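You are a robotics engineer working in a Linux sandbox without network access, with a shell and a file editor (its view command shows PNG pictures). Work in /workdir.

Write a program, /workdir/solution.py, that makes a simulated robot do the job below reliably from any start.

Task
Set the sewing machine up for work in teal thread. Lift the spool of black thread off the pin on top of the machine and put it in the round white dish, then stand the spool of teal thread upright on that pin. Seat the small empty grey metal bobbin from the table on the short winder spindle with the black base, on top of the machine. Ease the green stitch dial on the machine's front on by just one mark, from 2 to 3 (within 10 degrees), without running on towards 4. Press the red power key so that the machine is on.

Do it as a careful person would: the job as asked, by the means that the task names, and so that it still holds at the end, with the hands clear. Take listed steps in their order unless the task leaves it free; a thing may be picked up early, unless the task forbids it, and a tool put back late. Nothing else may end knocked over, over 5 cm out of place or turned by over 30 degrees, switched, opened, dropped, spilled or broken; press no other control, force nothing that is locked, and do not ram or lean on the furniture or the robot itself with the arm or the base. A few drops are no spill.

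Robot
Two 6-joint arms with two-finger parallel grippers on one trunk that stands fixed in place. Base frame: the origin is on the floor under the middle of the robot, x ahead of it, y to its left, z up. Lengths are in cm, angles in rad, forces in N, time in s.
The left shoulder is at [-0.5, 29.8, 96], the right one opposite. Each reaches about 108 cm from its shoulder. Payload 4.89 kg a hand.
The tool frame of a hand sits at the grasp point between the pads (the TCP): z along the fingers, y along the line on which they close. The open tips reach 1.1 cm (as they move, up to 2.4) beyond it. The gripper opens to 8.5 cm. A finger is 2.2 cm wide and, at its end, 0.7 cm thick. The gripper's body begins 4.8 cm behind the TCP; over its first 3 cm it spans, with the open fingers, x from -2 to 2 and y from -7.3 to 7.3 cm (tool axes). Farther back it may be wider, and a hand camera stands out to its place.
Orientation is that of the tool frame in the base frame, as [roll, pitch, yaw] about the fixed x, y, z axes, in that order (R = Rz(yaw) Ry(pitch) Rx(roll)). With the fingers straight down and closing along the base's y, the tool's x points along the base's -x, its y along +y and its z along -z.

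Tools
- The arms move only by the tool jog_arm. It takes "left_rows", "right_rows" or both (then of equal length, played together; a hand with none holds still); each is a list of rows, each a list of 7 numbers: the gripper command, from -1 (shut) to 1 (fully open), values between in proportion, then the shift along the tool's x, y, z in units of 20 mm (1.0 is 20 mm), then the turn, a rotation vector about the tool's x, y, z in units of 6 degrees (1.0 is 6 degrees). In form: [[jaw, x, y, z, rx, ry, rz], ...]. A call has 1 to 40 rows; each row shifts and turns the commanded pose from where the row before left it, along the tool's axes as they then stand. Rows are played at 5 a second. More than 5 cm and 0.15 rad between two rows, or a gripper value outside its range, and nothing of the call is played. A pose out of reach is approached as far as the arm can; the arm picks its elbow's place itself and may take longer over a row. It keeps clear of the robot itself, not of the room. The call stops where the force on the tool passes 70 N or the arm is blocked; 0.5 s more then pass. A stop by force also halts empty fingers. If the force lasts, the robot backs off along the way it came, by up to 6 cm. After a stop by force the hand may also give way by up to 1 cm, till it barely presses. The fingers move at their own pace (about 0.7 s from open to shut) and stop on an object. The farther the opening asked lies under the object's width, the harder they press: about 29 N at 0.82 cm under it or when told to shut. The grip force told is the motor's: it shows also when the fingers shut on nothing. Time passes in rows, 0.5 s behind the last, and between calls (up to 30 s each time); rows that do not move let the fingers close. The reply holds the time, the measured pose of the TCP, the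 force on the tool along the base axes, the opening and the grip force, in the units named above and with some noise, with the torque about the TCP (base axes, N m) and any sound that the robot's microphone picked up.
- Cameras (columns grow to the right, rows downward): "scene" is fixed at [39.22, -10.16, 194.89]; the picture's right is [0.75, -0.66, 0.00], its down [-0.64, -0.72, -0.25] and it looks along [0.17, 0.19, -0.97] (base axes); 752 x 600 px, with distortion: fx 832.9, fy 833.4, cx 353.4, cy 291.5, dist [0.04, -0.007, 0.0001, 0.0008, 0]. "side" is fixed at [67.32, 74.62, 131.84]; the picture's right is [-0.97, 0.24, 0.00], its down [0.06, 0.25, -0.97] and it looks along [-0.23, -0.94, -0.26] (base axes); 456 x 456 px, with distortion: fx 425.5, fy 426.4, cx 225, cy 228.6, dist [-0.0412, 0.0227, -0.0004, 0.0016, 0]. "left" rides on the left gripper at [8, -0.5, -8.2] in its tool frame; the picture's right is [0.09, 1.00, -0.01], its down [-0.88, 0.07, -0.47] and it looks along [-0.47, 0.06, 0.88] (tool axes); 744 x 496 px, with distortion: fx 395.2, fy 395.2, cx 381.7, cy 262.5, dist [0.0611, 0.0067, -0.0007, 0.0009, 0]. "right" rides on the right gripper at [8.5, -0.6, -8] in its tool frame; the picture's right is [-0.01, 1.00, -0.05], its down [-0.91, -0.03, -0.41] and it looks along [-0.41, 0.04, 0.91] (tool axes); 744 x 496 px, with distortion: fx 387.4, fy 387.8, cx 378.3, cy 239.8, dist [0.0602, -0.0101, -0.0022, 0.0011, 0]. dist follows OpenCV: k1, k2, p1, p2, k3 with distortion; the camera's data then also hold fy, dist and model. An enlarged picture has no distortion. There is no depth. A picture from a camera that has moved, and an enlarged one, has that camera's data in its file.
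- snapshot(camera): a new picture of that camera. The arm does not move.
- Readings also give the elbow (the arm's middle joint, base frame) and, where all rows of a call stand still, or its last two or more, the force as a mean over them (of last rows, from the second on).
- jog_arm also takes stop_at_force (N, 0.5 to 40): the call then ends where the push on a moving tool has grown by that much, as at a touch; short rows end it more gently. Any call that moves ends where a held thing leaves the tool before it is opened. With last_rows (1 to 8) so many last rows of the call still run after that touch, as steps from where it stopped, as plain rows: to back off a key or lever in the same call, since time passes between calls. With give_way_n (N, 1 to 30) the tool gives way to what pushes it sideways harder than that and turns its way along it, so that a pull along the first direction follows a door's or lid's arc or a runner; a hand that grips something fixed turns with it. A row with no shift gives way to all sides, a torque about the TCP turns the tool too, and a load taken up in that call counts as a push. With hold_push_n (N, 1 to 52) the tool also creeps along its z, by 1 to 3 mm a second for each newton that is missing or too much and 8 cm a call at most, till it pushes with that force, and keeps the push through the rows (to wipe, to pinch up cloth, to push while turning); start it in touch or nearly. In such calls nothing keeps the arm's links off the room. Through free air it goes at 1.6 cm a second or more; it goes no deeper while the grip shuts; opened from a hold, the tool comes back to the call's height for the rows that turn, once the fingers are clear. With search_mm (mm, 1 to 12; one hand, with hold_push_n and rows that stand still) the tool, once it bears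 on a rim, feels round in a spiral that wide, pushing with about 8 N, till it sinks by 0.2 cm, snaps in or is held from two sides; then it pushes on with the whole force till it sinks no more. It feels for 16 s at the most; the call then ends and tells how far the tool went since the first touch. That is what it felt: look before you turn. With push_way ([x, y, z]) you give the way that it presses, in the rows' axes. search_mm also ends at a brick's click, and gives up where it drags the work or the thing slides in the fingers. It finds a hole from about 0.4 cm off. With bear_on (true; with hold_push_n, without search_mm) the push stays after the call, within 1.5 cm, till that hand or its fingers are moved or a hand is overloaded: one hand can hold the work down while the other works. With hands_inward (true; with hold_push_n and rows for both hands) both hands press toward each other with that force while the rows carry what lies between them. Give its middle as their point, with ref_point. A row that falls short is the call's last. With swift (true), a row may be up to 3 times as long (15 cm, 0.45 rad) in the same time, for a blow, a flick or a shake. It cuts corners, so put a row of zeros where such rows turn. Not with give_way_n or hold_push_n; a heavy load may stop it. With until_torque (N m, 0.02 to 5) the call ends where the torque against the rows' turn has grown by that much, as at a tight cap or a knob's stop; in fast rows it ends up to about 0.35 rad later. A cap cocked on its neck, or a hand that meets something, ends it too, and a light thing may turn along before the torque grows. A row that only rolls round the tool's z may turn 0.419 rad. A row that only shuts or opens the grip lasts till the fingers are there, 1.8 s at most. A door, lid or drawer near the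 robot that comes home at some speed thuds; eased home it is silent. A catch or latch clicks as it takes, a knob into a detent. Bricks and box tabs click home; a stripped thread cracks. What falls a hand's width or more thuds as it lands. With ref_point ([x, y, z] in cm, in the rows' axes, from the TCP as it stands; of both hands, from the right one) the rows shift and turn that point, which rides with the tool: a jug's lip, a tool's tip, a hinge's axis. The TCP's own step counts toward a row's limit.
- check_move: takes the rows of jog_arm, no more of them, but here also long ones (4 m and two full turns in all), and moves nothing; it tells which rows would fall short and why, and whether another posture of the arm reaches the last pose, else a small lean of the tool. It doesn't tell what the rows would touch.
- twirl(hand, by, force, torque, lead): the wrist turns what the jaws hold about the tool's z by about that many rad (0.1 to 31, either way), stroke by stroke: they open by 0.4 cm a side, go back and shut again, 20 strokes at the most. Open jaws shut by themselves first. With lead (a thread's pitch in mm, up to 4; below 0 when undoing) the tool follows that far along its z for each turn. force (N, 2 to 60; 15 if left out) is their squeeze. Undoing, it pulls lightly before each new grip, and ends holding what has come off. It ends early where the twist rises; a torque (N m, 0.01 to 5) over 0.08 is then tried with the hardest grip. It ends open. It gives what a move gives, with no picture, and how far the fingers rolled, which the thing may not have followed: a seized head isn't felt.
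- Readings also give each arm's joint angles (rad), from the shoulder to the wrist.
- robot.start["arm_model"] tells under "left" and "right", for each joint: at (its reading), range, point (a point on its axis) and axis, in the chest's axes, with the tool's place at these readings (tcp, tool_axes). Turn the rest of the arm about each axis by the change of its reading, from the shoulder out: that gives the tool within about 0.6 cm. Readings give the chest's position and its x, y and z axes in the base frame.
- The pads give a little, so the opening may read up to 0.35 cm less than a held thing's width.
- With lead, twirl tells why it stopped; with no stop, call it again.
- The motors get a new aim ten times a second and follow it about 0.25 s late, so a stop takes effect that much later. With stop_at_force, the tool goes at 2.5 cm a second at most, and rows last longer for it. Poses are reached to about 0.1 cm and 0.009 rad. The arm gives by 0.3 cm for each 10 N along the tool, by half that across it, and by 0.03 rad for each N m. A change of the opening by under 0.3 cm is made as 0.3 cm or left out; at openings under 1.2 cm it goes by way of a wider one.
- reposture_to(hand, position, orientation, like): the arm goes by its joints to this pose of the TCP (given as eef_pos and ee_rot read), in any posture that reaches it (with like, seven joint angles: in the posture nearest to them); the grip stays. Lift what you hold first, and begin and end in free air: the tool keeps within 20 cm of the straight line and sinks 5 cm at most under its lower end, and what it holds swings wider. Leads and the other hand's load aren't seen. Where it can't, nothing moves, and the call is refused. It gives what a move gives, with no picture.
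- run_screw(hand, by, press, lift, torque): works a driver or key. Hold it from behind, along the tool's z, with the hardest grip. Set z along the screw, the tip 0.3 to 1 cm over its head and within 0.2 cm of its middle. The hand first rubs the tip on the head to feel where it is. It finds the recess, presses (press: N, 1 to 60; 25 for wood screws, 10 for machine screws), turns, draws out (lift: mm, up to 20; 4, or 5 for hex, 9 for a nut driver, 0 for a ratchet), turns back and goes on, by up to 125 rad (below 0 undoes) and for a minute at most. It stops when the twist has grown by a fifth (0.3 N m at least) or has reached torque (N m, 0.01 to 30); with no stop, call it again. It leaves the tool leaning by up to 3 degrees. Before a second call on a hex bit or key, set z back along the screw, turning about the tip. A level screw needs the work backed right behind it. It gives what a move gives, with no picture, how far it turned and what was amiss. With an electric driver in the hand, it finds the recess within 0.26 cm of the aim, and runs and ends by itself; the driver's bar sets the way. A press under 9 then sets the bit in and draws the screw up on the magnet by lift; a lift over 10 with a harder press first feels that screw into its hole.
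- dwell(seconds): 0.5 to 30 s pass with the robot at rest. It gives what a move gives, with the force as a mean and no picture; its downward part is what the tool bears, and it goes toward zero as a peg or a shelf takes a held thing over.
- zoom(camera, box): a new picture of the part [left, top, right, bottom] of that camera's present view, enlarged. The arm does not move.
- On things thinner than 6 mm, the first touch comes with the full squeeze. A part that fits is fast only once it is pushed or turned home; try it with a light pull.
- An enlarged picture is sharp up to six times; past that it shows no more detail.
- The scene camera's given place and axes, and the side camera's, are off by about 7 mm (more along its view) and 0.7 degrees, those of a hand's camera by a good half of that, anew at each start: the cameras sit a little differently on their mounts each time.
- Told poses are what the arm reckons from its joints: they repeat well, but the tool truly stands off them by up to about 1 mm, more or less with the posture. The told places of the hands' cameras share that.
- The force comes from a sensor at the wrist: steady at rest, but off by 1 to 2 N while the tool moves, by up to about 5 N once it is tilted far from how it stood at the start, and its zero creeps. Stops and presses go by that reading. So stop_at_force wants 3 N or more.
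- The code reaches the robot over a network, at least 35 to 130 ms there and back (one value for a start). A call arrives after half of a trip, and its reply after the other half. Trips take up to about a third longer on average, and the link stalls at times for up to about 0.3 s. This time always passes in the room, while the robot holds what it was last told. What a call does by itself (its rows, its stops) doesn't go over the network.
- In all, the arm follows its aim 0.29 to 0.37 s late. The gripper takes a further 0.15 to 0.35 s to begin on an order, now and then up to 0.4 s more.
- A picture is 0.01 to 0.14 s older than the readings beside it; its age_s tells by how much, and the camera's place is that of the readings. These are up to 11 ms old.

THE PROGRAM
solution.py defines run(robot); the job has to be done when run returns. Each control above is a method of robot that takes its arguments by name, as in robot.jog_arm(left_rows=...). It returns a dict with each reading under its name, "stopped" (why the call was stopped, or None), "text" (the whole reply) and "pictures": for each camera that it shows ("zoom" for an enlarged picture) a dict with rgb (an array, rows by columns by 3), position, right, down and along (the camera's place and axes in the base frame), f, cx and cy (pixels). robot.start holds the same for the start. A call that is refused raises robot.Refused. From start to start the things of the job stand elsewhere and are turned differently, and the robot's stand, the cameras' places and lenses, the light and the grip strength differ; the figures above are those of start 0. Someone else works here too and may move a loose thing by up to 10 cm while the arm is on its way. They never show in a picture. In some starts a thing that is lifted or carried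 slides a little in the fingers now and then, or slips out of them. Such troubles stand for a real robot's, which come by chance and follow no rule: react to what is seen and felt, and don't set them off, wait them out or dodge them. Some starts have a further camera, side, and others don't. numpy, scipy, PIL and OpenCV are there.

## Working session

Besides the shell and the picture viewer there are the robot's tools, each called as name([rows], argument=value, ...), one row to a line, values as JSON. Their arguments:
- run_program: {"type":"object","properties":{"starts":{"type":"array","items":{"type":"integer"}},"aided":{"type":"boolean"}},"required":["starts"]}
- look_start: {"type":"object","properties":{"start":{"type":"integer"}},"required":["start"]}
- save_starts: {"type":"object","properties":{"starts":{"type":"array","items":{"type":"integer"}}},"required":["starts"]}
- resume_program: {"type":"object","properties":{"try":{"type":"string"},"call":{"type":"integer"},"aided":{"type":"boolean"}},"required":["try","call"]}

Start 0 reads:
time_s: 0.0
left_eef_pos: [37.48, 10.15, 131.41]
left_ee_rot: [-3.142, 0.0, -3.14]
left_force: [0.0, 0.0, 0.0]
left_moment: [0.0, 0.0, 0.0]
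left_grip_width: 8.51
left_grip_force: 0.1
left_joint angles: [0.487, -0.059, 0.0, 1.176, 1.117, 1.571, 0.489]
left_elbow: [3.39, 42.61, 138.41]
right_eef_pos: [34.45, -17.86, 133.02]
right_ee_rot: [3.142, 0.0, -3.142]
right_force: [0.0, 0.0, 0.0]
right_moment: [0.0, 0.0, 0.0]
right_grip_width: 8.51
right_grip_force: 0.1
right_joint angles: [0.335, -0.215, 0.0, 1.26, 1.044, 1.571, 0.335]
right_elbow: [-2.78, -44.31, 137.51]
chest position: [-0.01, -0.0, 95.99]
chest axes: [[1.0, 0.0005, 0.0], [-0.0005, 1.0, 0.0], [0.0, 0.0, 1.0]]
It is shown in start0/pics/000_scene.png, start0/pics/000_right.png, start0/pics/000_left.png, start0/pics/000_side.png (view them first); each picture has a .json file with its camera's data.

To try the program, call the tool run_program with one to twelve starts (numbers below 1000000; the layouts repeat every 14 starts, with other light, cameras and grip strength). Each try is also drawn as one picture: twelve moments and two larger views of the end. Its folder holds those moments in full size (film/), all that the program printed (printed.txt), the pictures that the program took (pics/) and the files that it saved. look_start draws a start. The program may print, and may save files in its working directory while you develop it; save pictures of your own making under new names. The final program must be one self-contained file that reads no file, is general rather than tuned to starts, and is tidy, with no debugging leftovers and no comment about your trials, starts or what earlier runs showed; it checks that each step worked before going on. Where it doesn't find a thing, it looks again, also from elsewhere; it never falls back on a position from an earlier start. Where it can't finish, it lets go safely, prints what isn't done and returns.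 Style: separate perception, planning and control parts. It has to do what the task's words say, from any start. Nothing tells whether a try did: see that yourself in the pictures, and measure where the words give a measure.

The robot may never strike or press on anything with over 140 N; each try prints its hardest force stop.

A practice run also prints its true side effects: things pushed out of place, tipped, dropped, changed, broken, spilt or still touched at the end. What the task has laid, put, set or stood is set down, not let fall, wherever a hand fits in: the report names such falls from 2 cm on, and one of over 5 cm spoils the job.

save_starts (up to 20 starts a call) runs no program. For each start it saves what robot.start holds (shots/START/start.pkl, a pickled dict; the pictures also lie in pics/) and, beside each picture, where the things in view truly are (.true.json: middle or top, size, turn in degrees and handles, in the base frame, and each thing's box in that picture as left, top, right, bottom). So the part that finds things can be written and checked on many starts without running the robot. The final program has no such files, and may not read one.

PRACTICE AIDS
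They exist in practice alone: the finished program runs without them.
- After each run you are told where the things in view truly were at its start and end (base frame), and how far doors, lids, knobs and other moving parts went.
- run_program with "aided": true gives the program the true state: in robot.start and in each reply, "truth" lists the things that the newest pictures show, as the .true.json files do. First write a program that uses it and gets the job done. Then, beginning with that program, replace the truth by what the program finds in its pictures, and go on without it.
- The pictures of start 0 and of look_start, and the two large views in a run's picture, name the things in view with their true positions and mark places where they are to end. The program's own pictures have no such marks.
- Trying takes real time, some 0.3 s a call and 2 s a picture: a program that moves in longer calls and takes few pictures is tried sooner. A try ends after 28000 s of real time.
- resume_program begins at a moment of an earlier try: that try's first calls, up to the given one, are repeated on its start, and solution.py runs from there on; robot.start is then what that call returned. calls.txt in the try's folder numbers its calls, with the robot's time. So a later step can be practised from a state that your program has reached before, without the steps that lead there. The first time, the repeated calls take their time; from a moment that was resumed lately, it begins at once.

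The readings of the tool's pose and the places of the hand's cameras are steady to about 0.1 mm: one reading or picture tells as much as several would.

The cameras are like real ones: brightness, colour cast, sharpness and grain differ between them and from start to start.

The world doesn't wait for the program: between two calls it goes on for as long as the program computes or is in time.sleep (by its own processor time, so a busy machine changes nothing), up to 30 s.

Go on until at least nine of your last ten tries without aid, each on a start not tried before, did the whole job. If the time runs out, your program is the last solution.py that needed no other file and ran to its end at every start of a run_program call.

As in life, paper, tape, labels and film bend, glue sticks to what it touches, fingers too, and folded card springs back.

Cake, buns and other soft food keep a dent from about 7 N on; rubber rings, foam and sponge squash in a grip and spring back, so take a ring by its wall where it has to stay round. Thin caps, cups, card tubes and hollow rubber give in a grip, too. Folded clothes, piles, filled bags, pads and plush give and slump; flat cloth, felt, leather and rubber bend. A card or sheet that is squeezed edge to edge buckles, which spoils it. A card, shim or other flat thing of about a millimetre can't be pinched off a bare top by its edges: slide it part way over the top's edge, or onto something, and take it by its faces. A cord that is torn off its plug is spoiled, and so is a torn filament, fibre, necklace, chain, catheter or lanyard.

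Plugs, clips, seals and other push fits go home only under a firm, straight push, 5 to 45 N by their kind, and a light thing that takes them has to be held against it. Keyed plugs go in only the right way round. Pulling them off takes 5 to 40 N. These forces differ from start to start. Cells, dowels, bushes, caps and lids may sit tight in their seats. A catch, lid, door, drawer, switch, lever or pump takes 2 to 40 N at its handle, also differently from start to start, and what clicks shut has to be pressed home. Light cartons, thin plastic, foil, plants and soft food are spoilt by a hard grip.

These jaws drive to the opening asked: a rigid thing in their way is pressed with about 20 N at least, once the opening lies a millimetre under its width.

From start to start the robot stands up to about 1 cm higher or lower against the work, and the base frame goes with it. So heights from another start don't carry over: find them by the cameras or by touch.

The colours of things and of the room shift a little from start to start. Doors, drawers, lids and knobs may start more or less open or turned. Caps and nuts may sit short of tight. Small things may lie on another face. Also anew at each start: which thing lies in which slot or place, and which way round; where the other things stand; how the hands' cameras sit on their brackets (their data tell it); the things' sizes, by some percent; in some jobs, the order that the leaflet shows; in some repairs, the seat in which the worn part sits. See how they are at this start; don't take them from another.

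```bash
cd /workdir && ls -laR . | head -50 && cat start0/pics/*.json | head -150; nproc; free -g; python3 -c "import cv2, scipy, numpy, sys; print(cv2.__version__, scipy.__version__, numpy.__version__, sys.version)"; pip list 2>/dev/null
```

```text
.:
total 16
drwxr-xr-x  4 agent agent 4096 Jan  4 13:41 .
drwxr-xr-x 22 root  root  4096 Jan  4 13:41 ..
drwxr-xr-x  2 agent agent 4096 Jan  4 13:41 pics
drwxr-xr-x  3 agent agent 4096 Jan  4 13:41 start0

./pics:
total 8
drwxr-xr-x 2 agent agent 4096 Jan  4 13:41 .
drwxr-xr-x 4 agent agent 4096 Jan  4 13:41 ..

./start0:
total 12
drwxr-xr-x 3 agent agent 4096 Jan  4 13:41 .
drwxr-xr-x 4 agent agent 4096 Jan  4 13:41 ..
drwxr-xr-x 2 agent agent 4096 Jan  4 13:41 pics

./start0/pics:
total 1796
drwxr-xr-x 2 agent agent   4096 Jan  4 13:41 .
drwxr-xr-x 3 agent agent   4096 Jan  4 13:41 ..
-rw-r--r-- 1 agent agent    273 Jan  1  1970 000_left.json
-rw-r--r-- 1 agent agent 458043 Jan  1  1970 000_left.png
-rw-r--r-- 1 agent agent    275 Jan  1  1970 000_right.json
-rw-r--r-- 1 agent agent 512228 Jan  1  1970 000_right.png
-rw-r--r-- 1 agent agent    269 Jan  1  1970 000_scene.json
-rw-r--r-- 1 agent agent 540768 Jan  1  1970 000_scene.png
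-rw-r--r-- 1 agent agent    274 Jan  1  1970 000_side.json
-rw-r--r-- 1 agent agent 292660 Jan  1  1970 000_side.png
{"position": [29.53, 9.64, 139.62], "right": [-0.0923, 0.9957, 0.0145], "down": [0.8787, 0.0746, 0.4715], "along": [0.4684, 0.0562, -0.8817], "f": 395.2, "cx": 381.7, "cy": 262.5, "fy": 395.2, "dist": [0.0611, 0.0067, -0.0007, 0.0009, 0], "model": "radial", "age_s": 0.032}{"position": [25.98, -18.47, 141.04], "right": [0.0142, 0.9988, 0.0467], "down": [0.913, -0.0319, 0.4068], "along": [0.4078, 0.0369, -0.9123], "f": 387.4, "cx": 378.3, "cy": 239.8, "fy": 387.8, "dist": [0.0602, -0.0101, -0.0022, 0.0011, 0], "model": "radial", "age_s": 0.047}{"position": [39.22, -10.16, 194.89], "right": [0.748, -0.6638, 0.0], "down": [-0.6429, -0.7245, -0.2486], "along": [0.165, 0.186, -0.9686], "f": 832.9, "cx": 353.4, "cy": 291.5, "fy": 833.4, "dist": [0.04, -0.007, 0.0001, 0.0008, 0], "model": "radial", "age_s": 0.109}{"position": [67.32, 74.62, 131.84], "right": [-0.9718, 0.2357, 0.0], "down": [0.0601, 0.2478, -0.9669], "along": [-0.2279, -0.9397, -0.255], "f": 425.5, "cx": 225.0, "cy": 228.6, "fy": 426.4, "dist": [-0.0412, 0.0227, -0.0004, 0.0016, 0], "model": "radial", "age_s": 0.047}2
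               total        used        free      shared  buff/cache   available
Mem:               3           0           3           0           0           3
Swap:              0           0           0
4.12.0 1.16.1 2.3.5 3.13.15 (main, Aug  5 2026, 12:25:43) [GCC 15.3.0]
```

View /workdir/start0/pics/000_scene.png

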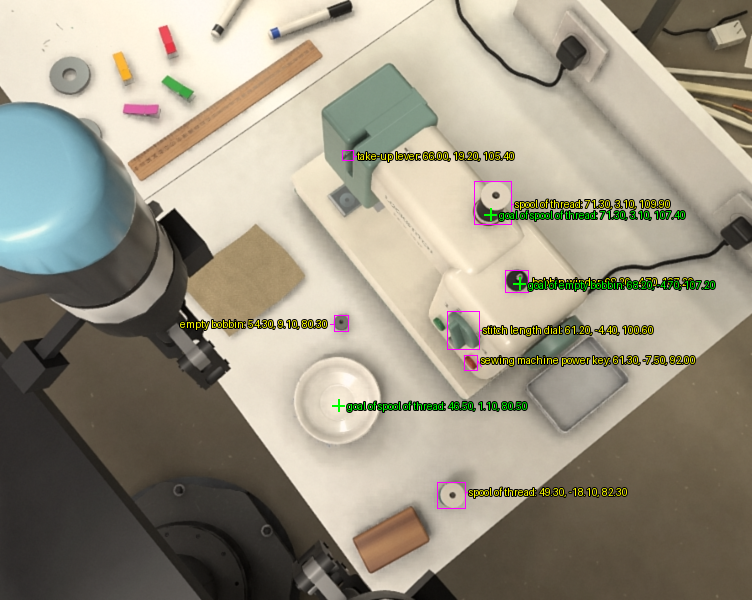

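View /workdir/start0/pics/000_right.png

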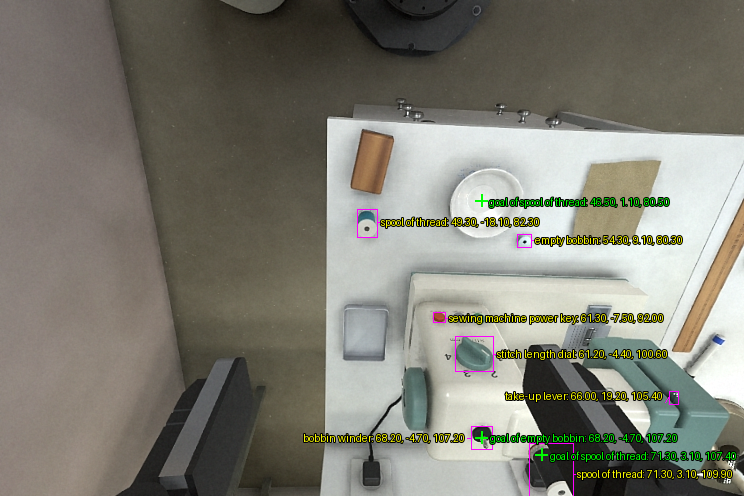

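View /workdir/start0/pics/000_left.png

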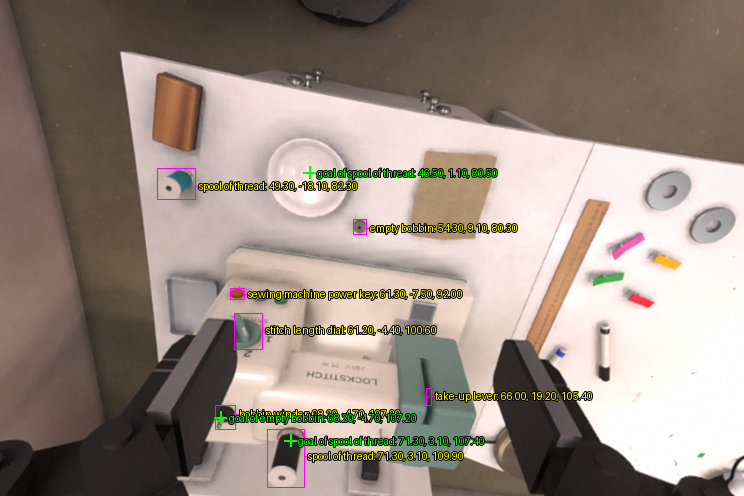

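View /workdir/start0/pics/000_side.png

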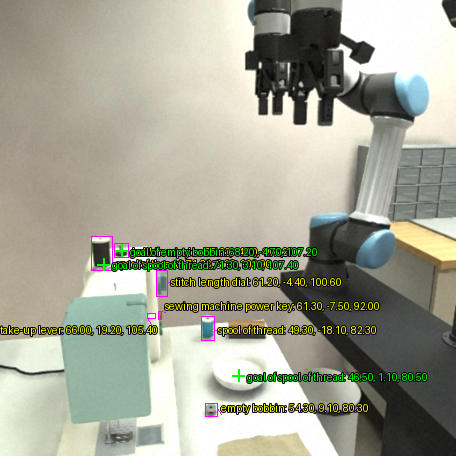

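save_starts(starts=[0,1,2,3,4,5,6,7,8,9,10,11,12,13,14,15,16,17,18,19])

```text
shots/0: start.pkl, pics/000_scene.true.json, pics/000_right.true.json, pics/000_left.true.json, pics/000_side.true.json
shots/1: start.pkl, pics/000_scene.true.json, pics/000_right.true.json, pics/000_left.true.json, pics/000_side.true.json
shots/2: start.pkl, pics/000_scene.true.json, pics/000_right.true.json, pics/000_left.true.json, pics/000_side.true.json
shots/3: start.pkl, pics/000_scene.true.json, pics/000_right.true.json, pics/000_left.true.json, pics/000_side.true.json
shots/4: start.pkl, pics/000_scene.true.json, pics/000_right.true.json, pics/000_left.true.json, pics/000_side.true.json
shots/5: start.pkl, pics/000_scene.true.json, pics/000_right.true.json, pics/000_left.true.json, pics/000_side.true.json
shots/6: start.pkl, pics/000_scene.true.json, pics/000_right.true.json, pics/000_left.true.json, pics/000_side.true.json
shots/7: start.pkl, pics/000_scene.true.json, pics/000_right.true.json, pics/000_left.true.json, pics/000_side.true.json
shots/8: start.pkl, pics/000_scene.true.json, pics/000_right.true.json, pics/000_left.true.json, pics/000_side.true.json
shots/9: start.pkl, pics/000_scene.true.json, pics/000_right.true.json, pics/000_left.true.json, pics/000_side.true.json
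shots/10: start.pkl, pics/000_scene.true.json, pics/000_right.true.json, pics/000_left.true.json, pics/000_side.true.json
shots/11: start.pkl, pics/000_scene.true.json, pics/000_right.true.json, pics/000_left.true.json, pics/000_side.true.json
shots/12: start.pkl, pics/000_scene.true.json, pics/000_right.true.json, pics/000_left.true.json, pics/000_side.true.json
shots/13: start.pkl, pics/000_scene.true.json, pics/000_right.true.json, pics/000_left.true.json, pics/000_side.true.json
shots/14: start.pkl, pics/000_scene.true.json, pics/000_right.true.json, pics/000_left.true.json, pics/000_side.true.json
shots/15: start.pkl, pics/000_scene.true.json, pics/000_right.true.json, pics/000_left.true.json, pics/000_side.true.json
shots/16: start.pkl, pics/000_scene.true.json, pics/000_right.true.json, pics/000_left.true.json, pics/000_side.true.json
shots/17: start.pkl, pics/000_scene.true.json, pics/000_right.true.json, pics/000_left.true.json, pics/000_side.true.json
shots/18: start.pkl, pics/000_scene.true.json, pics/000_right.true.json, pics/000_left.true.json, pics/000_side.true.json
shots/19: start.pkl, pics/000_scene.true.json, pics/000_right.true.json, pics/000_left.true.json, pics/000_side.true.json
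```

```bash
cd /workdir && ls shots/0 shots/0/pics; cat shots/0/pics/000_scene.true.json; python3 -c "
import pickle
d=pickle.load(open('shots/0/start.pkl','rb'))
for k,v in d.items():
    if k=='pictures':
        for c,p in v.items(): print(c,{a:(b if a!='rgb' else b.shape) for a,b in p.items()})
    else: print(k,repr(v))
"
```

```text
shots/0:
pics
start.pkl

shots/0/pics:
000_left.json
000_left.png
000_left.true.json
000_right.json
000_right.png
000_right.true.json
000_scene.json
000_scene.png
000_scene.true.json
000_side.json
000_side.png
000_side.true.json
{"time_s": 0.0, "things": [{"name": "spool of thread", "centre": [71.3, 3.1, 109.9], "size": [3.1, 3.1, 5.0], "yaw": -94.0, "tilt": 0, "foot_top_z": [107.4, 112.4], "box": [474, 181, 511, 224]}, {"name": "sorting dish", "top": [46.5, 1.1, 80.5], "size": [5.8, 5.8], "yaw": 172.0}, {"name": "spool of thread", "centre": [49.3, -18.1, 82.3], "size": [3.1, 3.1, 5.0], "yaw": 20.0, "tilt": 0, "foot_top_z": [79.8, 84.8], "box": [437, 482, 465, 508]}, {"name": "spool pin", "top": [71.3, 3.1, 107.4], "size": [3.4, 3.4], "yaw": -94.0}, {"name": "empty bobbin", "centre": [54.3, 9.1, 80.3], "size": [2.1, 2.1, 1.2], "yaw": -126.0, "tilt": 0, "foot_top_z": [79.8, 80.9], "box": [334, 315, 348, 331]}, {"name": "bobbin winder spindle", "top": [68.2, -4.7, 107.2], "size": [2.4, 2.4], "yaw": -94.0}, {"name": "stitch length dial", "centre": [61.2, -4.4, 100.6], "handles": [[60.6, -4.3, 100.6]], "moves": "turns", "axis": [1.0, -0.08, 0.0], "pivot": [61.9, -4.4, 100.6], "now": -30.0, "shut_open": [-90.0, 90.0], "box": [447, 311, 479, 349]}, {"name": "sewing machine power key", "centre": [61.3, -7.5, 92.0], "handles": [[61.0, -7.5, 92.0]], "moves": "slides", "axis": [1.0, -0.08, 0.0], "now": -0.0, "shut_open": [0.0, 0.3], "box": [464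, 355, 477, 370]}, {"name": "take-up lever", "centre": [66.0, 19.2, 105.4], "moves": "slides", "axis": [0.0, 0.0, -1.0], "now": 0.01, "shut_open": [0.0, 5.0], "box": [342, 150, 353, 160]}, {"name": "bobbin winder", "centre": [68.2, -4.7, 107.2], "handles": [[68.2, -4.7, 108.0]], "moves": "slides", "axis": [-0.08, -1.0, 0.0], "now": 0.0, "shut_open": [0.0, 1.2], "box": [505, 270, 528, 292]}]}stopped None
text 'time_s: 0.0\nleft_eef_pos: [37.48, 10.15, 131.41]\nleft_ee_rot: [-3.142, 0.0, -3.14]\nleft_force: [0.0, 0.0, 0.0]\nleft_moment: [0.0, 0.0, 0.0]\nleft_grip_width: 8.51\nleft_grip_force: 0.1\nleft_joint angles: [0.487, -0.059, 0.0, 1.176, 1.117, 1.571, 0.489]\nleft_elbow: [3.39, 42.61, 138.41]\nright_eef_pos: [34.45, -17.86, 133.02]\nright_ee_rot: [3.142, 0.0, -3.142]\nright_force: [0.0, 0.0, 0.0]\nright_moment: [0.0, 0.0, 0.0]\nright_grip_width: 8.51\nright_grip_force: 0.1\nright_joint angles: [0.335, -0.215, 0.0, 1.26, 1.044, 1.571, 0.335]\nright_elbow: [-2.78, -44.31, 137.51]\nchest position: [-0.01, -0.0, 95.99]\nchest axes: [[1.0, 0.0005, 0.0], [-0.0005, 1.0, 0.0], [0.0, 0.0, 1.0]]'
time_s 0.0
left_eef_pos [37.48, 10.15, 131.41]
left_ee_rot [-3.142, 0.0, -3.14]
left_force [0.0, 0.0, 0.0]
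left_moment [0.0, 0.0, 0.0]
left_grip_width 8.51
left_grip_force 0.1
left_joint angles [0.487, -0.059, 0.0, 1.176, 1.117, 1.571, 0.489]
left_elbow [3.39, 42.61, 138.41]
right_eef_pos [34.45, -17.86, 133.02]
right_ee_rot [3.142, 0.0, -3.142]
right_force [0.0, 0.0, 0.0]
right_moment [0.0, 0.0, 0.0]
right_grip_width 8.51
right_grip_force 0.1
right_joint angles [0.335, -0.215, 0.0, 1.26, 1.044, 1.571, 0.335]
right_elbow [-2.78, -44.31, 137.51]
chest position [-0.01, -0.0, 95.99]
chest axes [[1.0, 0.0005, 0.0], [-0.0005, 1.0, 0.0], [0.0, 0.0, 1.0]]
scene {'position': array([ 39.22, -10.16, 194.89]), 'right': array([ 0.748 , -0.6638,  0.    ]), 'down': array([-0.6429, -0.7245, -0.2486]), 'along': array([ 0.165 ,  0.186 , -0.9686]), 'f': 832.9, 'cx': 353.4, 'cy': 291.5, 'fy': 833.4, 'dist': array([ 0.04  , -0.007 ,  0.0001,  0.0008,  0.    ]), 'model': 'radial', 'age_s': 0.109, 'rgb': (600, 752, 3)}
right {'position': array([ 25.98, -18.47, 141.04]), 'right': array([0.0142, 0.9988, 0.0467]), 'down': array([ 0.913 , -0.0319,  0.4068]), 'along': array([ 0.4078,  0.0369, -0.9123]), 'f': 387.4, 'cx': 378.3, 'cy': 239.8, 'fy': 387.8, 'dist': array([ 0.0602, -0.0101, -0.0022,  0.0011,  0.    ]), 'model': 'radial', 'age_s': 0.047, 'rgb': (496, 744, 3)}
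left {'position': array([ 29.53,   9.64, 139.62]), 'right': array([-0.0923,  0.9957,  0.0145]), 'down': array([0.8787, 0.0746, 0.4715]), 'along': array([ 0.4684,  0.0562, -0.8817]), 'f': 395.2, 'cx': 381.7, 'cy': 262.5, 'fy': 395.2, 'dist': array([ 0.0611,  0.0067, -0.0007,  0.0009,  0.    ]), 'model': 'radial', 'age_s': 0.032, 'rgb': (496, 744, 3)}
side {'position': array([ 67.32,  74.62, 131.84]), 'right': array([-0.9718,  0.2357,  0.    ]), 'down': array([ 0.0601,  0.2478, -0.9669]), 'along': array([-0.2279, -0.9397, -0.255 ]), 'f': 425.5, 'cx': 225.0, 'cy': 228.6, 'fy': 426.4, 'dist': array([-0.0412,  0.0227, -0.0004,  0.0016,  0.    ]), 'model': 'radial', 'age_s': 0.047, 'rgb': (456, 456, 3)}
arm_model {'left': {'at': [0.48747, -0.05899, 0.0, 1.17653, 1.11771, 1.5708, 0.48834], 'range': [[-2.96706, 2.96706], [-1.65806, 1.95477], [0.0, 0.0], [0.03491, 2.86234], [-1.15192, 4.76475], [-2.96706, 2.96706], [-3.05433, 3.05433]], 'point': [[6.0, 42.0, 0.0], [-0.46, 29.81, 0.0], [-0.46, 29.81, 0.0], [3.46, 42.56, 42.43], [34.59, 26.05, 59.59], [28.65, 14.83, 59.59], [37.48, 10.14, 49.59]], 'axis': [[0.0, 0.0, -1.0], [0.4684, 0.8835, 0.0], [0.0, 0.0, 0.0], [0.4684, 0.8835, 0.0], [-0.4684, -0.8835, 0.0], [0.8835, -0.4684, 0.0002], [-0.0001, 0.0002, 1.0]], 'slides': [False, False, False, False, False, False, False], 'tcp': [37.49, 10.14, 35.39], 'tool_axes': [[-1.0, -0.001, -0.0001], [-0.001, 1.0, -0.0002], [0.0001, -0.0002, -1.0]]}, 'right': {'at': [0.33563, -0.2152, 0.0, 1.25943, 1.04388, 1.57062, 0.33528], 'range': [[-2.96706, 2.96706], [-1.65806, 1.95477], [0.0, 0.0], [0.03491, 2.86234], [-1.15192, 4.76475], [-2.96706, 2.96706], [-3.05433, 3.05433]], 'point': [[6.0, -42.0, 0.0], [1.45, -28.97, 0.0], [1.45, -28.97, 0.0], [-2.8, -44.33, 41.52], [29.2, -33.16, 61.22], [25.02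, -21.17, 61.22], [34.46, -17.88, 51.21]], 'axis': [[0.0, 0.0, 1.0], [-0.3294, 0.9442, 0.0], [0.0, 0.0, 0.0], [-0.3294, 0.9442, 0.0], [0.3294, -0.9442, 0.0], [-0.9442, -0.3294, 0.0004], [-0.0004, 0.0, -1.0]], 'slides': [False, False, False, False, False, False, False], 'tcp': [34.45, -17.88, 37.01], 'tool_axes': [[-1.0, -0.0003, 0.0004], [-0.0003, 1.0, 0.0], [-0.0004, 0.0, -1.0]]}}
```

```bash
cd /workdir && mkdir -p dev && cat > dev/summ.py <<'E'
import pickle, json, glob, sys, numpy as np
for s in map(int,sys.argv[1:]):
    d=pickle.load(open(f'shots/{s}/start.pkl','rb'))
    th={}
    for f in sorted(glob.glob(f'shots/{s}/pics/*.true.json')):
        for t in json.load(open(f))['things']:
            th.setdefault((t['name'],tuple(t.get('centre',t.get('top')))),[t,[]])[1].append(f.split('_')[-1][:2] if 'box' in t else '')
    print('==',s,list(d['pictures']),d['left_eef_pos'],d['right_eef_pos'],d['chest position'],'scene',d['pictures']['scene']['position'],d['pictures']['scene']['rgb'].shape,d['pictures']['scene']['f'], d['pictures']['right']['rgb'].shape,d['pictures']['right']['f'])
    for k,(t,c) in sorted(th.items()):
        print('   ',k,t.get('size',''),t.get('yaw',''),t.get('tilt',''),t.get('foot_top_z',''),t.get('now',''),t.get('axis',''),c)
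E
python3 dev/summ.py 0 1 2 3 4 5 6 7 8 9 10 11 12 13 14 15
```

```text
== 0 ['scene', 'right', 'left', 'side'] [37.48, 10.15, 131.41] [34.45, -17.86, 133.02] [-0.01, -0.0, 95.99] scene [ 39.22 -10.16 194.89] (600, 752, 3) 832.9 (496, 744, 3) 387.4
    ('bobbin winder', (68.2, -4.7, 107.2))     0.0 [-0.08, -1.0, 0.0] ['le', 'ri', 'sc', 'si']
    ('bobbin winder spindle', (68.2, -4.7, 107.2)) [2.4, 2.4] -94.0     ['', '', '', '']
    ('empty bobbin', (54.3, 9.1, 80.3)) [2.1, 2.1, 1.2] -126.0 0 [79.8, 80.9]   ['le', 'ri', 'sc', 'si']
    ('sewing machine power key', (61.3, -7.5, 92.0))     -0.0 [1.0, -0.08, 0.0] ['le', 'ri', 'sc', 'si']
    ('sorting dish', (46.5, 1.1, 80.5)) [5.8, 5.8] 172.0     ['', '', '', '']
    ('spool of thread', (49.3, -18.1, 82.3)) [3.1, 3.1, 5.0] 20.0 0 [79.8, 84.8]   ['le', 'ri', 'sc', 'si']
    ('spool of thread', (71.3, 3.1, 109.9)) [3.1, 3.1, 5.0] -94.0 0 [107.4, 112.4]   ['le', 'ri', 'sc', 'si']
    ('spool pin', (71.3, 3.1, 107.4)) [3.4, 3.4] -94.0     ['', '', '', '']
    ('stitch length dial', (61.2, -4.4, 100.6))     -30.0 [1.0, -0.08, 0.0] ['le', 'ri', 'sc', 'si']
    ('take-up lever', (66.0, 19.2, 105.4))     0.01 [0.0, 0.0, -1.0] ['le', 'ri', 'sc', 'si']
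== 1 ['scene', 'right', 'left', 'side'] [33.9, 18.81, 133.19] [37.23, -10.78, 128.89] [0.01, 0.01, 96.0] scene [ -0.34  15.3  225.33] (600, 752, 3) 787.4 (496, 744, 3) 364.3
    ('bobbin winder', (68.5, 0.7, 108.3))     0.0 [-0.05, -1.0, 0.0] ['le', 'ri', 'sc', 'si']
    ('bobbin winder spindle', (68.5, 0.7, 108.3)) [2.4, 2.4] -93.0     ['', '', '', '']
    ('empty bobbin', (37.8, 16.2, 81.4)) [2.1, 2.1, 1.2] -46.0 0 [80.8, 82.0]   ['le', 'ri', 'sc', 'si']
    ('handwheel', (68.5, -7.0, 102.3))     -0.0 [-0.05, -1.0, 0.0] ['', 'ri', 'sc', 'si']
    ('sewing machine power key', (61.7, -2.3, 93.0))     -0.0 [1.0, -0.05, 0.0] ['le', 'ri', 'sc', 'si']
    ('sorting dish', (51.9, 1.4, 81.6)) [6.3, 6.3] 82.0     ['', '', '', '']
    ('spool of thread', (38.7, -4.0, 83.3)) [3.1, 3.1, 5.0] 79.0 0 [80.8, 85.8]   ['le', 'ri', 'sc', 'si']
    ('spool of thread', (71.4, 8.6, 110.9)) [3.1, 3.1, 5.0] -93.0 0 [108.4, 113.4]   ['le', 'ri', 'sc', 'si']
    ('spool pin', (71.4, 8.6, 108.4)) [3.4, 3.4] -93.0     ['', '', '', '']
    ('stitch length dial', (61.5, 0.8, 101.6))     -30.0 [1.0, -0.05, 0.0] ['le', 'ri', 'sc', 'si']
    ('take-up lever', (65.6, 24.6, 106.4))     0.01 [0.0, 0.0, -1.0] ['le', 'ri', '', '']
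== 2 ['scene', 'right', 'left', 'side'] [34.95, 16.85, 132.44] [41.73, -22.51, 127.81] [0.01, -0.01, 96.0] scene [ 42.34 -17.07 197.78] (600, 752, 3) 832.9 (496, 744, 3) 421.2
    ('bobbin winder', (74.0, -0.4, 107.1))     0.0 [-0.03, -1.0, 0.0] ['', '', 'sc', 'si']
    ('bobbin winder spindle', (74.0, -0.4, 107.1)) [2.4, 2.4] -92.0     ['', '', '', '']
    ('empty bobbin', (42.0, 14.1, 80.3)) [2.1, 2.1, 1.2] -33.0 0 [79.7, 80.8]   ['le', 'ri', 'sc', 'si']
    ('handwheel', (74.1, -8.2, 101.2))     -0.0 [-0.03, -1.0, 0.0] ['', 'ri', 'sc', '']
    ('sewing machine power key', (67.3, -3.6, 91.9))     -0.0 [1.0, -0.03, 0.0] ['le', 'ri', 'sc', 'si']
    ('sorting dish', (48.4, -0.5, 80.4)) [6.1, 6.1] -44.0     ['', '', '', '']
    ('spool of thread', (59.0, -16.6, 82.2)) [3.1, 3.1, 5.0] -80.0 0 [79.7, 84.7]   ['le', 'ri', 'sc', 'si']
    ('spool of thread', (76.7, 7.5, 109.8)) [3.1, 3.1, 5.0] -92.0 0 [107.3, 112.3]   ['', '', 'sc', 'si']
    ('spool pin', (76.7, 7.5, 107.3)) [3.4, 3.4] -92.0     ['', '', '', '']
    ('stitch length dial', (67.0, -0.5, 100.5))     -30.0 [1.0, -0.03, 0.0] ['le', '', 'sc', 'si']
== 3 ['scene', 'right', 'left', 'side'] [36.25, 13.85, 130.25] [35.57, -15.44, 127.78] [0.01, 0.01, 95.98] scene [ 62.06 -32.   190.  ] (600, 752, 3) 783.9 (496, 744, 3) 433.6
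    ('bobbin winder', (70.5, -2.7, 107.1))     0.0 [-0.02, -1.0, 0.0] ['le', '', 'sc', 'si']
    ('bobbin winder spindle', (70.5, -2.7, 107.1)) [2.4, 2.4] -91.0     ['', '', '', '']
    ('empty bobbin', (52.0, 11.3, 80.2)) [2.1, 2.1, 1.2] 161.0 0 [79.7, 80.8]   ['le', 'ri', 'sc', 'si']
    ('handwheel', (70.7, -10.5, 101.1))     -0.0 [-0.02, -1.0, 0.0] ['', 'ri', 'sc', '']
    ('sewing machine power key', (63.8, -5.9, 91.8))     -0.0 [1.0, -0.02, 0.0] ['le', 'ri', 'sc', 'si']
    ('sorting dish', (46.2, -2.1, 80.4)) [6.1, 6.1] -52.0     ['', '', '', '']
    ('spool of thread', (55.0, -19.6, 82.2)) [3.1, 3.1, 5.0] 19.0 0 [79.7, 84.7]   ['le', 'ri', 'sc', 'si']
    ('spool of thread', (73.2, 5.2, 109.8)) [3.1, 3.1, 5.0] -91.0 0 [107.3, 112.3]   ['le', '', 'sc', 'si']
    ('spool pin', (73.2, 5.2, 107.3)) [3.4, 3.4] -91.0     ['', '', '', '']
    ('stitch length dial', (63.5, -2.8, 100.4))     -30.0 [1.0, -0.02, 0.0] ['le', 'ri', 'sc', 'si']
    ('take-up lever', (67.0, 21.0, 105.2))     0.01 [0.0, 0.0, -1.0] ['le', '', 'sc', 'si']
== 4 ['scene', 'right', 'left', 'side'] [36.45, 13.23, 131.85] [41.99, -22.04, 127.29] [-0.01, 0.01, 95.99] scene [ 53.99 -49.09 220.11] (600, 752, 3) 808.4 (496, 744, 3) 389.0
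    ('bobbin winder', (68.3, -2.9, 106.7))     0.0 [-0.12, -0.99, 0.0] ['le', '', 'sc', 'si']
    ('bobbin winder spindle', (68.3, -2.9, 106.7)) [2.4, 2.4] -97.0     ['', '', '', '']
    ('empty bobbin', (41.4, 14.1, 79.8)) [2.1, 2.1, 1.2] 119.0 0 [79.2, 80.4]   ['le', 'ri', 'sc', 'si']
    ('handwheel', (67.7, -10.6, 100.7))     -0.0 [-0.12, -0.99, 0.0] ['', 'ri', 'sc', '']
    ('sewing machine power key', (61.3, -5.4, 91.4))     -0.0 [0.99, -0.12, 0.0] ['le', 'ri', 'sc', '']
    ('sorting dish', (49.5, -1.2, 79.9)) [6.3, 6.3] -111.0     ['', '', '', '']
    ('spool of thread', (71.8, 4.7, 109.3)) [3.1, 3.1, 5.0] -97.0 0 [106.8, 111.8]   ['le', 'ri', 'sc', 'si']
    ('spool of thread', (79.9, -5.0, 81.7)) [3.1, 3.1, 5.0] 121.0 0 [79.2, 84.2]   ['', '', 'sc', 'si']
    ('spool pin', (71.8, 4.7, 106.8)) [3.4, 3.4] -97.0     ['', '', '', '']
    ('stitch length dial', (61.4, -2.3, 100.0))     -30.0 [0.99, -0.12, 0.0] ['le', 'ri', 'sc', 'si']
    ('take-up lever', (67.2, 21.1, 104.8))     0.01 [0.0, 0.0, -1.0] ['le', 'ri', '', '']
== 5 ['scene', 'right', 'left', 'side'] [34.37, 18.03, 134.67] [37.33, -10.72, 127.81] [0.0, 0.0, 95.99] scene [ 28.98  -8.26 195.3 ] (600, 752, 3) 619.4 (496, 744, 3) 445.6
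    ('bobbin winder', (72.9, 1.4, 107.1))     0.0 [-0.02, -1.0, 0.0] ['le', '', 'sc', 'si']
    ('bobbin winder spindle', (72.9, 1.4, 107.1)) [2.4, 2.4] -91.0     ['', '', '', '']
    ('empty bobbin', (43.9, 16.4, 80.3)) [2.1, 2.1, 1.2] -137.0 0 [79.7, 80.9]   ['le', 'ri', 'sc', 'si']
    ('handwheel', (73.1, -6.3, 101.2))     -0.0 [-0.02, -1.0, 0.0] ['le', 'ri', 'sc', '']
    ('sewing machine power key', (66.2, -1.7, 91.9))     -0.0 [1.0, -0.02, 0.0] ['le', 'ri', 'sc', 'si']
    ('sorting dish', (46.4, 1.7, 80.4)) [6.1, 6.1] 132.0     ['', '', '', '']
    ('spool of thread', (67.8, -16.7, 82.2)) [3.1, 3.1, 5.0] 73.0 0 [79.7, 84.7]   ['le', 'ri', 'sc', 'si']
    ('spool of thread', (75.6, 9.4, 109.8)) [3.1, 3.1, 5.0] -91.0 0 [107.3, 112.3]   ['le', '', 'sc', 'si']
    ('spool pin', (75.6, 9.4, 107.3)) [3.4, 3.4] -91.0     ['', '', '', '']
    ('stitch length dial', (66.0, 1.4, 100.5))     -30.0 [1.0, -0.02, 0.0] ['le', 'ri', 'sc', 'si']
== 6 ['scene', 'right', 'left', 'side'] [36.17, 14.06, 131.24] [34.89, -16.91, 127.99] [-0.01, -0.0, 95.98] scene [ 58.82 -19.77 195.12] (600, 752, 3) 816.5 (496, 744, 3) 363.8
    ('bobbin winder', (68.7, 2.2, 107.3))     0.0 [0.02, -1.0, 0.0] ['le', 'ri', 'sc', 'si']
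    ('bobbin winder spindle', (68.7, 2.2, 107.3)) [2.4, 2.4] -89.0     ['', '', '', '']
    ('empty bobbin', (38.5, -7.2, 80.5)) [2.1, 2.1, 1.2] -18.0 0 [79.9, 81.0]   ['le', 'ri', 'sc', 'si']
    ('handwheel', (69.1, -5.5, 101.4))     -0.0 [0.02, -1.0, 0.0] ['le', 'ri', 'sc', '']
    ('sewing machine power key', (62.1, -1.2, 92.1))     -0.0 [1.0, 0.02, 0.0] ['le', 'ri', 'sc', 'si']
    ('sorting dish', (43.8, 4.6, 80.6)) [5.5, 5.5] -64.0     ['', '', '', '']
    ('spool of thread', (57.1, -1.3, 82.4)) [3.1, 3.1, 5.0] 166.0 0 [79.9, 84.9]   ['le', 'ri', 'sc', 'si']
    ('spool of thread', (71.1, 10.3, 110.0)) [3.1, 3.1, 5.0] -89.0 0 [107.5, 112.5]   ['le', '', 'sc', 'si']
    ('spool pin', (71.1, 10.3, 107.5)) [3.4, 3.4] -89.0     ['', '', '', '']
    ('stitch length dial', (61.7, 1.9, 100.7))     -30.0 [1.0, 0.02, 0.0] ['le', 'ri', 'sc', 'si']
    ('take-up lever', (64.3, 25.8, 105.5))     0.01 [0.0, 0.0, -1.0] ['le', 'ri', 'sc', 'si']
== 7 ['scene', 'right', 'left', 'side'] [36.77, 12.36, 128.23] [34.64, -17.62, 131.71] [-0.0, -0.0, 95.98] scene [ 15.37  -8.17 196.01] (600, 752, 3) 641.9 (496, 744, 3) 373.5
    ('bobbin winder', (58.7, -4.2, 107.5))     0.0 [-0.01, -1.0, 0.0] ['', 'ri', 'sc', 'si']
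    ('bobbin winder spindle', (58.7, -4.2, 107.5)) [2.4, 2.4] -91.0     ['', '', '', '']
    ('empty bobbin', (27.9, 6.3, 80.7)) [2.1, 2.1, 1.2] 16.0 0 [80.1, 81.2]   ['', 'ri', 'sc', 'si']
    ('handwheel', (58.9, -11.9, 101.6))     -0.0 [-0.01, -1.0, 0.0] ['le', 'ri', 'sc', '']
    ('reverse key', (52.1, -4.3, 92.3))     -0.0 [1.0, -0.01, 0.0] ['le', 'ri', 'sc', 'si']
    ('sew key', (52.1, -1.3, 92.3))     -0.0 [1.0, -0.01, 0.0] ['le', 'ri', 'sc', 'si']
    ('sewing machine', (58.8, 8.8, 96.4)) [39.0, 17.0, 32.6] -91.0 0 [80.1, 112.7]   ['le', 'ri', 'sc', 'si']
    ('sewing machine power key', (52.0, -7.5, 92.3))     -0.0 [1.0, -0.01, 0.0] ['le', 'ri', 'sc', 'si']
    ('sorting dish', (35.5, -0.8, 80.8)) [5.6, 5.6] 72.0     ['', '', '', '']
    ('spool of thread', (45.5, -5.4, 82.6)) [3.1, 3.1, 5.0] 137.0 0 [80.1, 85.1]   ['le', 'ri', 'sc', 'si']
    ('spool of thread', (61.3, 3.7, 110.2)) [3.1, 3.1, 5.0] -91.0 0 [107.7, 112.7]   ['le', '', 'sc', 'si']
    ('spool pin', (61.3, 3.7, 107.7)) [3.4, 3.4] -91.0     ['', '', '', '']
    ('stitch length dial', (51.7, -4.3, 100.9))     -30.0 [1.0, -0.01, 0.0] ['le', 'ri', 'sc', 'si']
    ('take-up lever', (55.0, 19.5, 105.7))     0.01 [0.0, 0.0, -1.0] ['le', 'ri', 'sc', 'si']
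== 8 ['scene', 'right', 'left', 'side'] [44.5, 34.1, 128.71] [36.89, -12.0, 132.62] [0.0, 0.01, 95.99] scene [ 21.76  29.66 192.42] (600, 752, 3) 792.3 (496, 744, 3) 426.7
    ('bobbin cover', (60.9, 35.0, 87.7))     0.0 [-0.99, -0.12, 0.0] ['le', 'ri', '', 'si']
    ('bobbin winder', (68.6, 10.8, 108.0))     0.0 [0.12, -0.99, 0.0] ['le', '', 'sc', 'si']
    ('bobbin winder spindle', (68.6, 10.8, 108.0)) [2.4, 2.4] -83.0     ['', '', '', '']
    ('empty bobbin', (49.5, 18.0, 81.2)) [2.1, 2.1, 1.2] -105.0 0 [80.6, 81.7]   ['le', 'ri', 'sc', 'si']
    ('presser foot', (66.7, 35.7, 90.0))     -0.0 [0.0, 0.0, 1.0] ['le', 'ri', '', 'si']
    ('presser foot lever', (68.0, 28.8, 95.1))     -0.0 [-0.99, -0.12, 0.0] ['', 'ri', '', 'si']
    ('sewing machine', (67.1, 23.7, 96.9)) [39.0, 17.0, 32.6] -83.0 0 [80.6, 113.2]   ['le', 'ri', 'sc', 'si']
    ('sewing machine power key', (62.5, 6.7, 92.8))     -0.0 [0.99, 0.12, 0.0] ['le', 'ri', 'sc', 'si']
    ('sorting dish', (40.6, 6.4, 81.3)) [5.9, 5.9] 64.0     ['', '', '', '']
    ('spool of thread', (51.7, -5.0, 83.1)) [3.1, 3.1, 5.0] -176.0 0 [80.6, 85.6]   ['le', 'ri', 'sc', 'si']
    ('spool of thread', (70.2, 19.0, 110.7)) [3.1, 3.1, 5.0] -83.0 0 [108.2, 113.2]   ['le', '', 'sc', 'si']
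    ('spool pin', (70.2, 19.0, 108.2)) [3.4, 3.4] -83.0     ['', '', '', '']
    ('stitch length dial', (61.7, 9.7, 101.4))     -30.0 [0.99, 0.12, 0.0] ['le', 'ri', 'sc', 'si']
    ('take-up lever', (61.8, 33.8, 106.2))     0.01 [0.0, 0.0, -1.0] ['le', '', '', '']
== 9 ['scene', 'right', 'left', 'side'] [36.33, 13.69, 129.09] [35.3, -16.01, 133.92] [0.0, 0.02, 96.02] scene [ 69.22 -22.72 193.49] (600, 752, 3) 800.4 (496, 744, 3) 385.2
    ('bobbin winder spindle', (75.3, -0.7, 108.4)) [2.4, 2.4] -92.0     ['', '', '', '']
    ('empty bobbin', (47.1, 14.0, 81.6)) [2.1, 2.1, 1.2] -119.0 0 [81.0, 82.1]   ['le', 'ri', 'sc', 'si']
    ('sewing machine power key', (68.5, -3.8, 93.2))     -0.0 [1.0, -0.03, 0.0] ['le', 'ri', 'sc', 'si']
    ('sorting dish', (56.1, 1.6, 81.7)) [6.2, 6.2] -60.0     ['', '', '', '']
    ('spool of thread', (63.4, -13.2, 83.5)) [3.1, 3.1, 5.0] 171.0 0 [81.0, 86.0]   ['le', 'ri', 'sc', 'si']
    ('spool of thread', (78.0, 7.2, 111.1)) [3.1, 3.1, 5.0] -92.0 0 [108.6, 113.6]   ['', '', 'sc', 'si']
    ('spool pin', (78.0, 7.2, 108.6)) [3.4, 3.4] -92.0     ['', '', '', '']
    ('stitch length dial', (68.3, -0.7, 101.8))     -30.0 [1.0, -0.03, 0.0] ['le', 'ri', 'sc', 'si']
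    ('take-up lever', (72.0, 23.0, 106.6))     0.01 [0.0, 0.0, -1.0] ['le', 'ri', 'sc', '']
== 10 ['scene', 'right', 'left', 'side'] [42.02, 21.97, 128.0] [37.37, -10.53, 127.98] [-0.01, 0.02, 96.01] scene [ 51.96  -1.41 195.89] (600, 752, 3) 773.9 (496, 744, 3) 415.1
    ('bobbin winder', (70.2, 3.2, 107.3))     0.0 [-0.01, -1.0, 0.0] ['', 'ri', 'sc', 'si']
    ('bobbin winder spindle', (70.2, 3.2, 107.3)) [2.4, 2.4] -91.0     ['', '', '', '']
    ('empty bobbin', (54.0, 16.5, 80.4)) [2.1, 2.1, 1.2] -156.0 0 [79.9, 81.0]   ['le', 'ri', 'sc', 'si']
    ('handwheel', (70.4, -4.5, 101.4))     -0.0 [-0.01, -1.0, 0.0] ['le', 'ri', 'sc', '']
    ('presser foot lever', (71.9, 21.2, 94.4))     -0.0 [-1.0, 0.01, 0.0] ['le', '', '', '']
    ('sew key', (63.6, 6.2, 92.1))     -0.0 [1.0, -0.01, 0.0] ['le', 'ri', 'sc', 'si']
    ('sewing machine power key', (63.5, 0.0, 92.1))     -0.0 [1.0, -0.01, 0.0] ['le', 'ri', 'sc', 'si']
    ('sorting dish', (43.0, 12.7, 80.6)) [6.2, 6.2] -178.0     ['', '', '', '']
    ('spool of thread', (46.8, 0.2, 82.4)) [3.1, 3.1, 5.0] 45.0 0 [79.9, 84.9]   ['le', 'ri', 'sc', 'si']
    ('spool of thread', (72.8, 11.2, 110.0)) [3.1, 3.1, 5.0] -91.0 0 [107.5, 112.5]   ['le', 'ri', 'sc', 'si']
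    ('spool pin', (72.8, 11.2, 107.5)) [3.4, 3.4] -91.0     ['', '', '', '']
    ('stitch length dial', (63.2, 3.1, 100.7))     -30.0 [1.0, -0.01, 0.0] ['le', 'ri', 'sc', 'si']
    ('take-up lever', (66.4, 26.9, 105.5))     0.01 [0.0, 0.0, -1.0] ['le', '', 'sc', 'si']
== 11 ['scene', 'right', 'left', 'side'] [34.78, 17.17, 132.81] [37.44, -10.23, 127.3] [-0.01, 0.01, 96.01] scene [ 50.34  -8.31 195.65] (600, 752, 3) 800.4 (496, 744, 3) 384.3
    ('bobbin winder', (74.3, 1.0, 106.6))     0.0 [-0.06, -1.0, 0.0] ['le', 'ri', 'sc', 'si']
    ('bobbin winder spindle', (74.3, 1.0, 106.6)) [2.4, 2.4] -93.0     ['', '', '', '']
    ('empty bobbin', (57.3, 15.0, 79.7)) [2.1, 2.1, 1.2] 45.0 0 [79.1, 80.3]   ['le', 'ri', 'sc', 'si']
    ('sewing machine power key', (67.5, -1.9, 91.3))     -0.0 [1.0, -0.06, 0.0] ['le', 'ri', 'sc', 'si']
    ('sorting dish', (46.5, 11.6, 79.8)) [5.6, 5.6] 165.0     ['', '', '', '']
    ('spool of thread', (67.9, -10.8, 81.6)) [3.1, 3.1, 5.0] 100.0 0 [79.1, 84.1]   ['le', 'ri', 'sc', 'si']
    ('spool of thread', (77.3, 8.9, 109.3)) [3.1, 3.1, 5.0] -93.0 0 [106.8, 111.8]   ['le', 'ri', 'sc', 'si']
    ('spool pin', (77.3, 8.9, 106.7)) [3.4, 3.4] -93.0     ['', '', '', '']
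    ('stitch length dial', (67.4, 1.2, 99.9))     -30.0 [1.0, -0.06, 0.0] ['le', 'ri', 'sc', 'si']
== 12 ['scene', 'right', 'left', 'side'] [37.16, 11.17, 128.21] [34.9, -17.0, 128.15] [0.0, -0.01, 95.99] scene [ 58.53  -4.17 196.97] (600, 752, 3) 649.2 (496, 744, 3) 404.7
    ('bobbin winder', (69.9, -4.0, 107.5))     0.0 [-0.01, -1.0, 0.0] ['le', 'ri', 'sc', 'si']
    ('bobbin winder spindle', (69.9, -4.0, 107.5)) [2.4, 2.4] -90.0     ['', '', '', '']
    ('empty bobbin', (38.7, -4.9, 80.7)) [2.1, 2.1, 1.2] 161.0 0 [80.1, 81.3]   ['le', 'ri', 'sc', 'si']
    ('handwheel', (70.1, -11.7, 101.6))     -0.0 [-0.01, -1.0, 0.0] ['', 'ri', 'sc', '']
    ('sewing machine power key', (63.2, -7.2, 92.3))     -0.0 [1.0, -0.01, 0.0] ['le', 'ri', 'sc', 'si']
    ('sorting dish', (49.4, -4.4, 80.8)) [6.1, 6.1] 124.0     ['', '', '', '']
    ('spool of thread', (50.7, -16.0, 82.6)) [3.1, 3.1, 5.0] -84.0 0 [80.1, 85.1]   ['le', 'ri', 'sc', 'si']
    ('spool of thread', (72.4, 4.0, 110.2)) [3.1, 3.1, 5.0] -90.0 0 [107.7, 112.7]   ['le', '', 'sc', 'si']
    ('spool pin', (72.4, 4.0, 107.7)) [3.4, 3.4] -90.0     ['', '', '', '']
    ('stitch length dial', (62.9, -4.1, 100.9))     -30.0 [1.0, -0.01, 0.0] ['le', 'ri', 'sc', 'si']
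    ('take-up lever', (66.1, 19.7, 105.7))     0.01 [0.0, 0.0, -1.0] ['le', 'ri', 'sc', 'si']
== 13 ['scene', 'right', 'left', 'side'] [35.21, 16.41, 131.16] [35.36, -16.06, 127.63] [-0.01, 0.01, 95.99] scene [ 55.35 -22.17 194.38] (600, 752, 3) 761.7 (496, 744, 3) 375.6
    ('bobbin winder', (69.3, -0.2, 107.0))     0.0 [-0.08, -1.0, 0.0] ['le', 'ri', 'sc', 'si']
    ('bobbin winder spindle', (69.3, -0.2, 107.0)) [2.4, 2.4] -95.0     ['', '', '', '']
    ('empty bobbin', (40.1, 14.2, 80.1)) [2.1, 2.1, 1.2] -136.0 0 [79.5, 80.7]   ['le', 'ri', 'sc', 'si']
    ('handwheel', (69.0, -7.9, 101.0))     -0.0 [-0.08, -1.0, 0.0] ['', 'ri', 'sc', '']
    ('sewing machine power key', (62.4, -3.0, 91.7))     -0.0 [1.0, -0.08, 0.0] ['le', 'ri', 'sc', 'si']
    ('sorting dish', (47.5, -0.9, 80.2)) [6.4, 6.4] -17.0     ['', '', '', '']
    ('spool of thread', (55.3, -14.0, 82.0)) [3.1, 3.1, 5.0] 100.0 0 [79.5, 84.5]   ['le', 'ri', 'sc', 'si']
    ('spool of thread', (72.4, 7.6, 109.6)) [3.1, 3.1, 5.0] -95.0 0 [107.1, 112.1]   ['le', '', 'sc', 'si']
    ('spool pin', (72.4, 7.6, 107.1)) [3.4, 3.4] -95.0     ['', '', '', '']
    ('stitch length dial', (62.3, 0.2, 100.3))     -30.0 [1.0, -0.08, 0.0] ['le', 'ri', 'sc', 'si']
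    ('take-up lever', (67.2, 23.7, 105.1))     0.01 [0.0, 0.0, -1.0] ['le', 'ri', 'sc', 'si']
== 14 ['scene', 'right', 'left', 'side'] [36.49, 13.37, 133.03] [35.39, -15.94, 134.59] [0.0, 0.0, 96.01] scene [ 41.48 -13.07 194.56] (600, 752, 3) 832.9 (496, 744, 3) 349.2
    ('bobbin winder', (68.2, -4.7, 107.2))     0.0 [-0.08, -1.0, 0.0] ['', 'ri', 'sc', 'si']
    ('bobbin winder spindle', (68.2, -4.7, 107.2)) [2.4, 2.4] -94.0     ['', '', '', '']
    ('empty bobbin', (54.3, 9.1, 80.3)) [2.1, 2.1, 1.2] -126.0 0 [79.8, 80.9]   ['le', 'ri', 'sc', 'si']
    ('sewing machine power key', (61.3, -7.5, 92.0))     -0.0 [1.0, -0.08, 0.0] ['le', 'ri', 'sc', 'si']
    ('sorting dish', (46.5, 1.1, 80.5)) [5.8, 5.8] 172.0     ['', '', '', '']
    ('spool of thread', (49.3, -18.1, 82.3)) [3.1, 3.1, 5.0] 20.0 0 [79.8, 84.8]   ['le', 'ri', 'sc', 'si']
    ('spool of thread', (71.3, 3.1, 109.9)) [3.1, 3.1, 5.0] -94.0 0 [107.4, 112.4]   ['le', 'ri', 'sc', 'si']
    ('spool pin', (71.3, 3.1, 107.4)) [3.4, 3.4] -94.0     ['', '', '', '']
    ('stitch length dial', (61.2, -4.4, 100.6))     -30.0 [1.0, -0.08, 0.0] ['le', 'ri', 'sc', 'si']
    ('take-up lever', (66.0, 19.2, 105.4))     0.01 [0.0, 0.0, -1.0] ['le', 'ri', 'sc', '']
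== 15 ['scene', 'right', 'left', 'side'] [34.16, 18.46, 131.56] [36.33, -13.57, 128.9] [-0.01, -0.0, 96.01] scene [ 43.51  -9.5  198.25] (600, 752, 3) 777.5 (496, 744, 3) 411.0
    ('bobbin winder', (68.5, 0.7, 108.3))     0.0 [-0.05, -1.0, 0.0] ['le', 'ri', 'sc', 'si']
    ('bobbin winder spindle', (68.5, 0.7, 108.3)) [2.4, 2.4] -93.0     ['', '', '', '']
    ('empty bobbin', (37.8, 16.2, 81.4)) [2.1, 2.1, 1.2] -46.0 0 [80.8, 82.0]   ['le', 'ri', 'sc', 'si']
    ('handwheel', (68.5, -7.0, 102.3))     -0.0 [-0.05, -1.0, 0.0] ['', 'ri', 'sc', '']
    ('sewing machine power key', (61.7, -2.3, 93.0))     -0.0 [1.0, -0.05, 0.0] ['le', 'ri', 'sc', 'si']
    ('sorting dish', (51.9, 1.4, 81.6)) [6.3, 6.3] 82.0     ['', '', '', '']
    ('spool of thread', (38.7, -4.0, 83.3)) [3.1, 3.1, 5.0] 79.0 0 [80.8, 85.8]   ['le', 'ri', 'sc', 'si']
    ('spool of thread', (71.4, 8.6, 110.9)) [3.1, 3.1, 5.0] -93.0 0 [108.4, 113.4]   ['le', '', 'sc', 'si']
    ('spool pin', (71.4, 8.6, 108.4)) [3.4, 3.4] -93.0     ['', '', '', '']
    ('stitch length dial', (61.5, 0.8, 101.6))     -30.0 [1.0, -0.05, 0.0] ['le', 'ri', 'sc', 'si']
    ('take-up lever', (65.6, 24.6, 106.4))     0.01 [0.0, 0.0, -1.0] ['le', 'ri', 'sc', 'si']
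```

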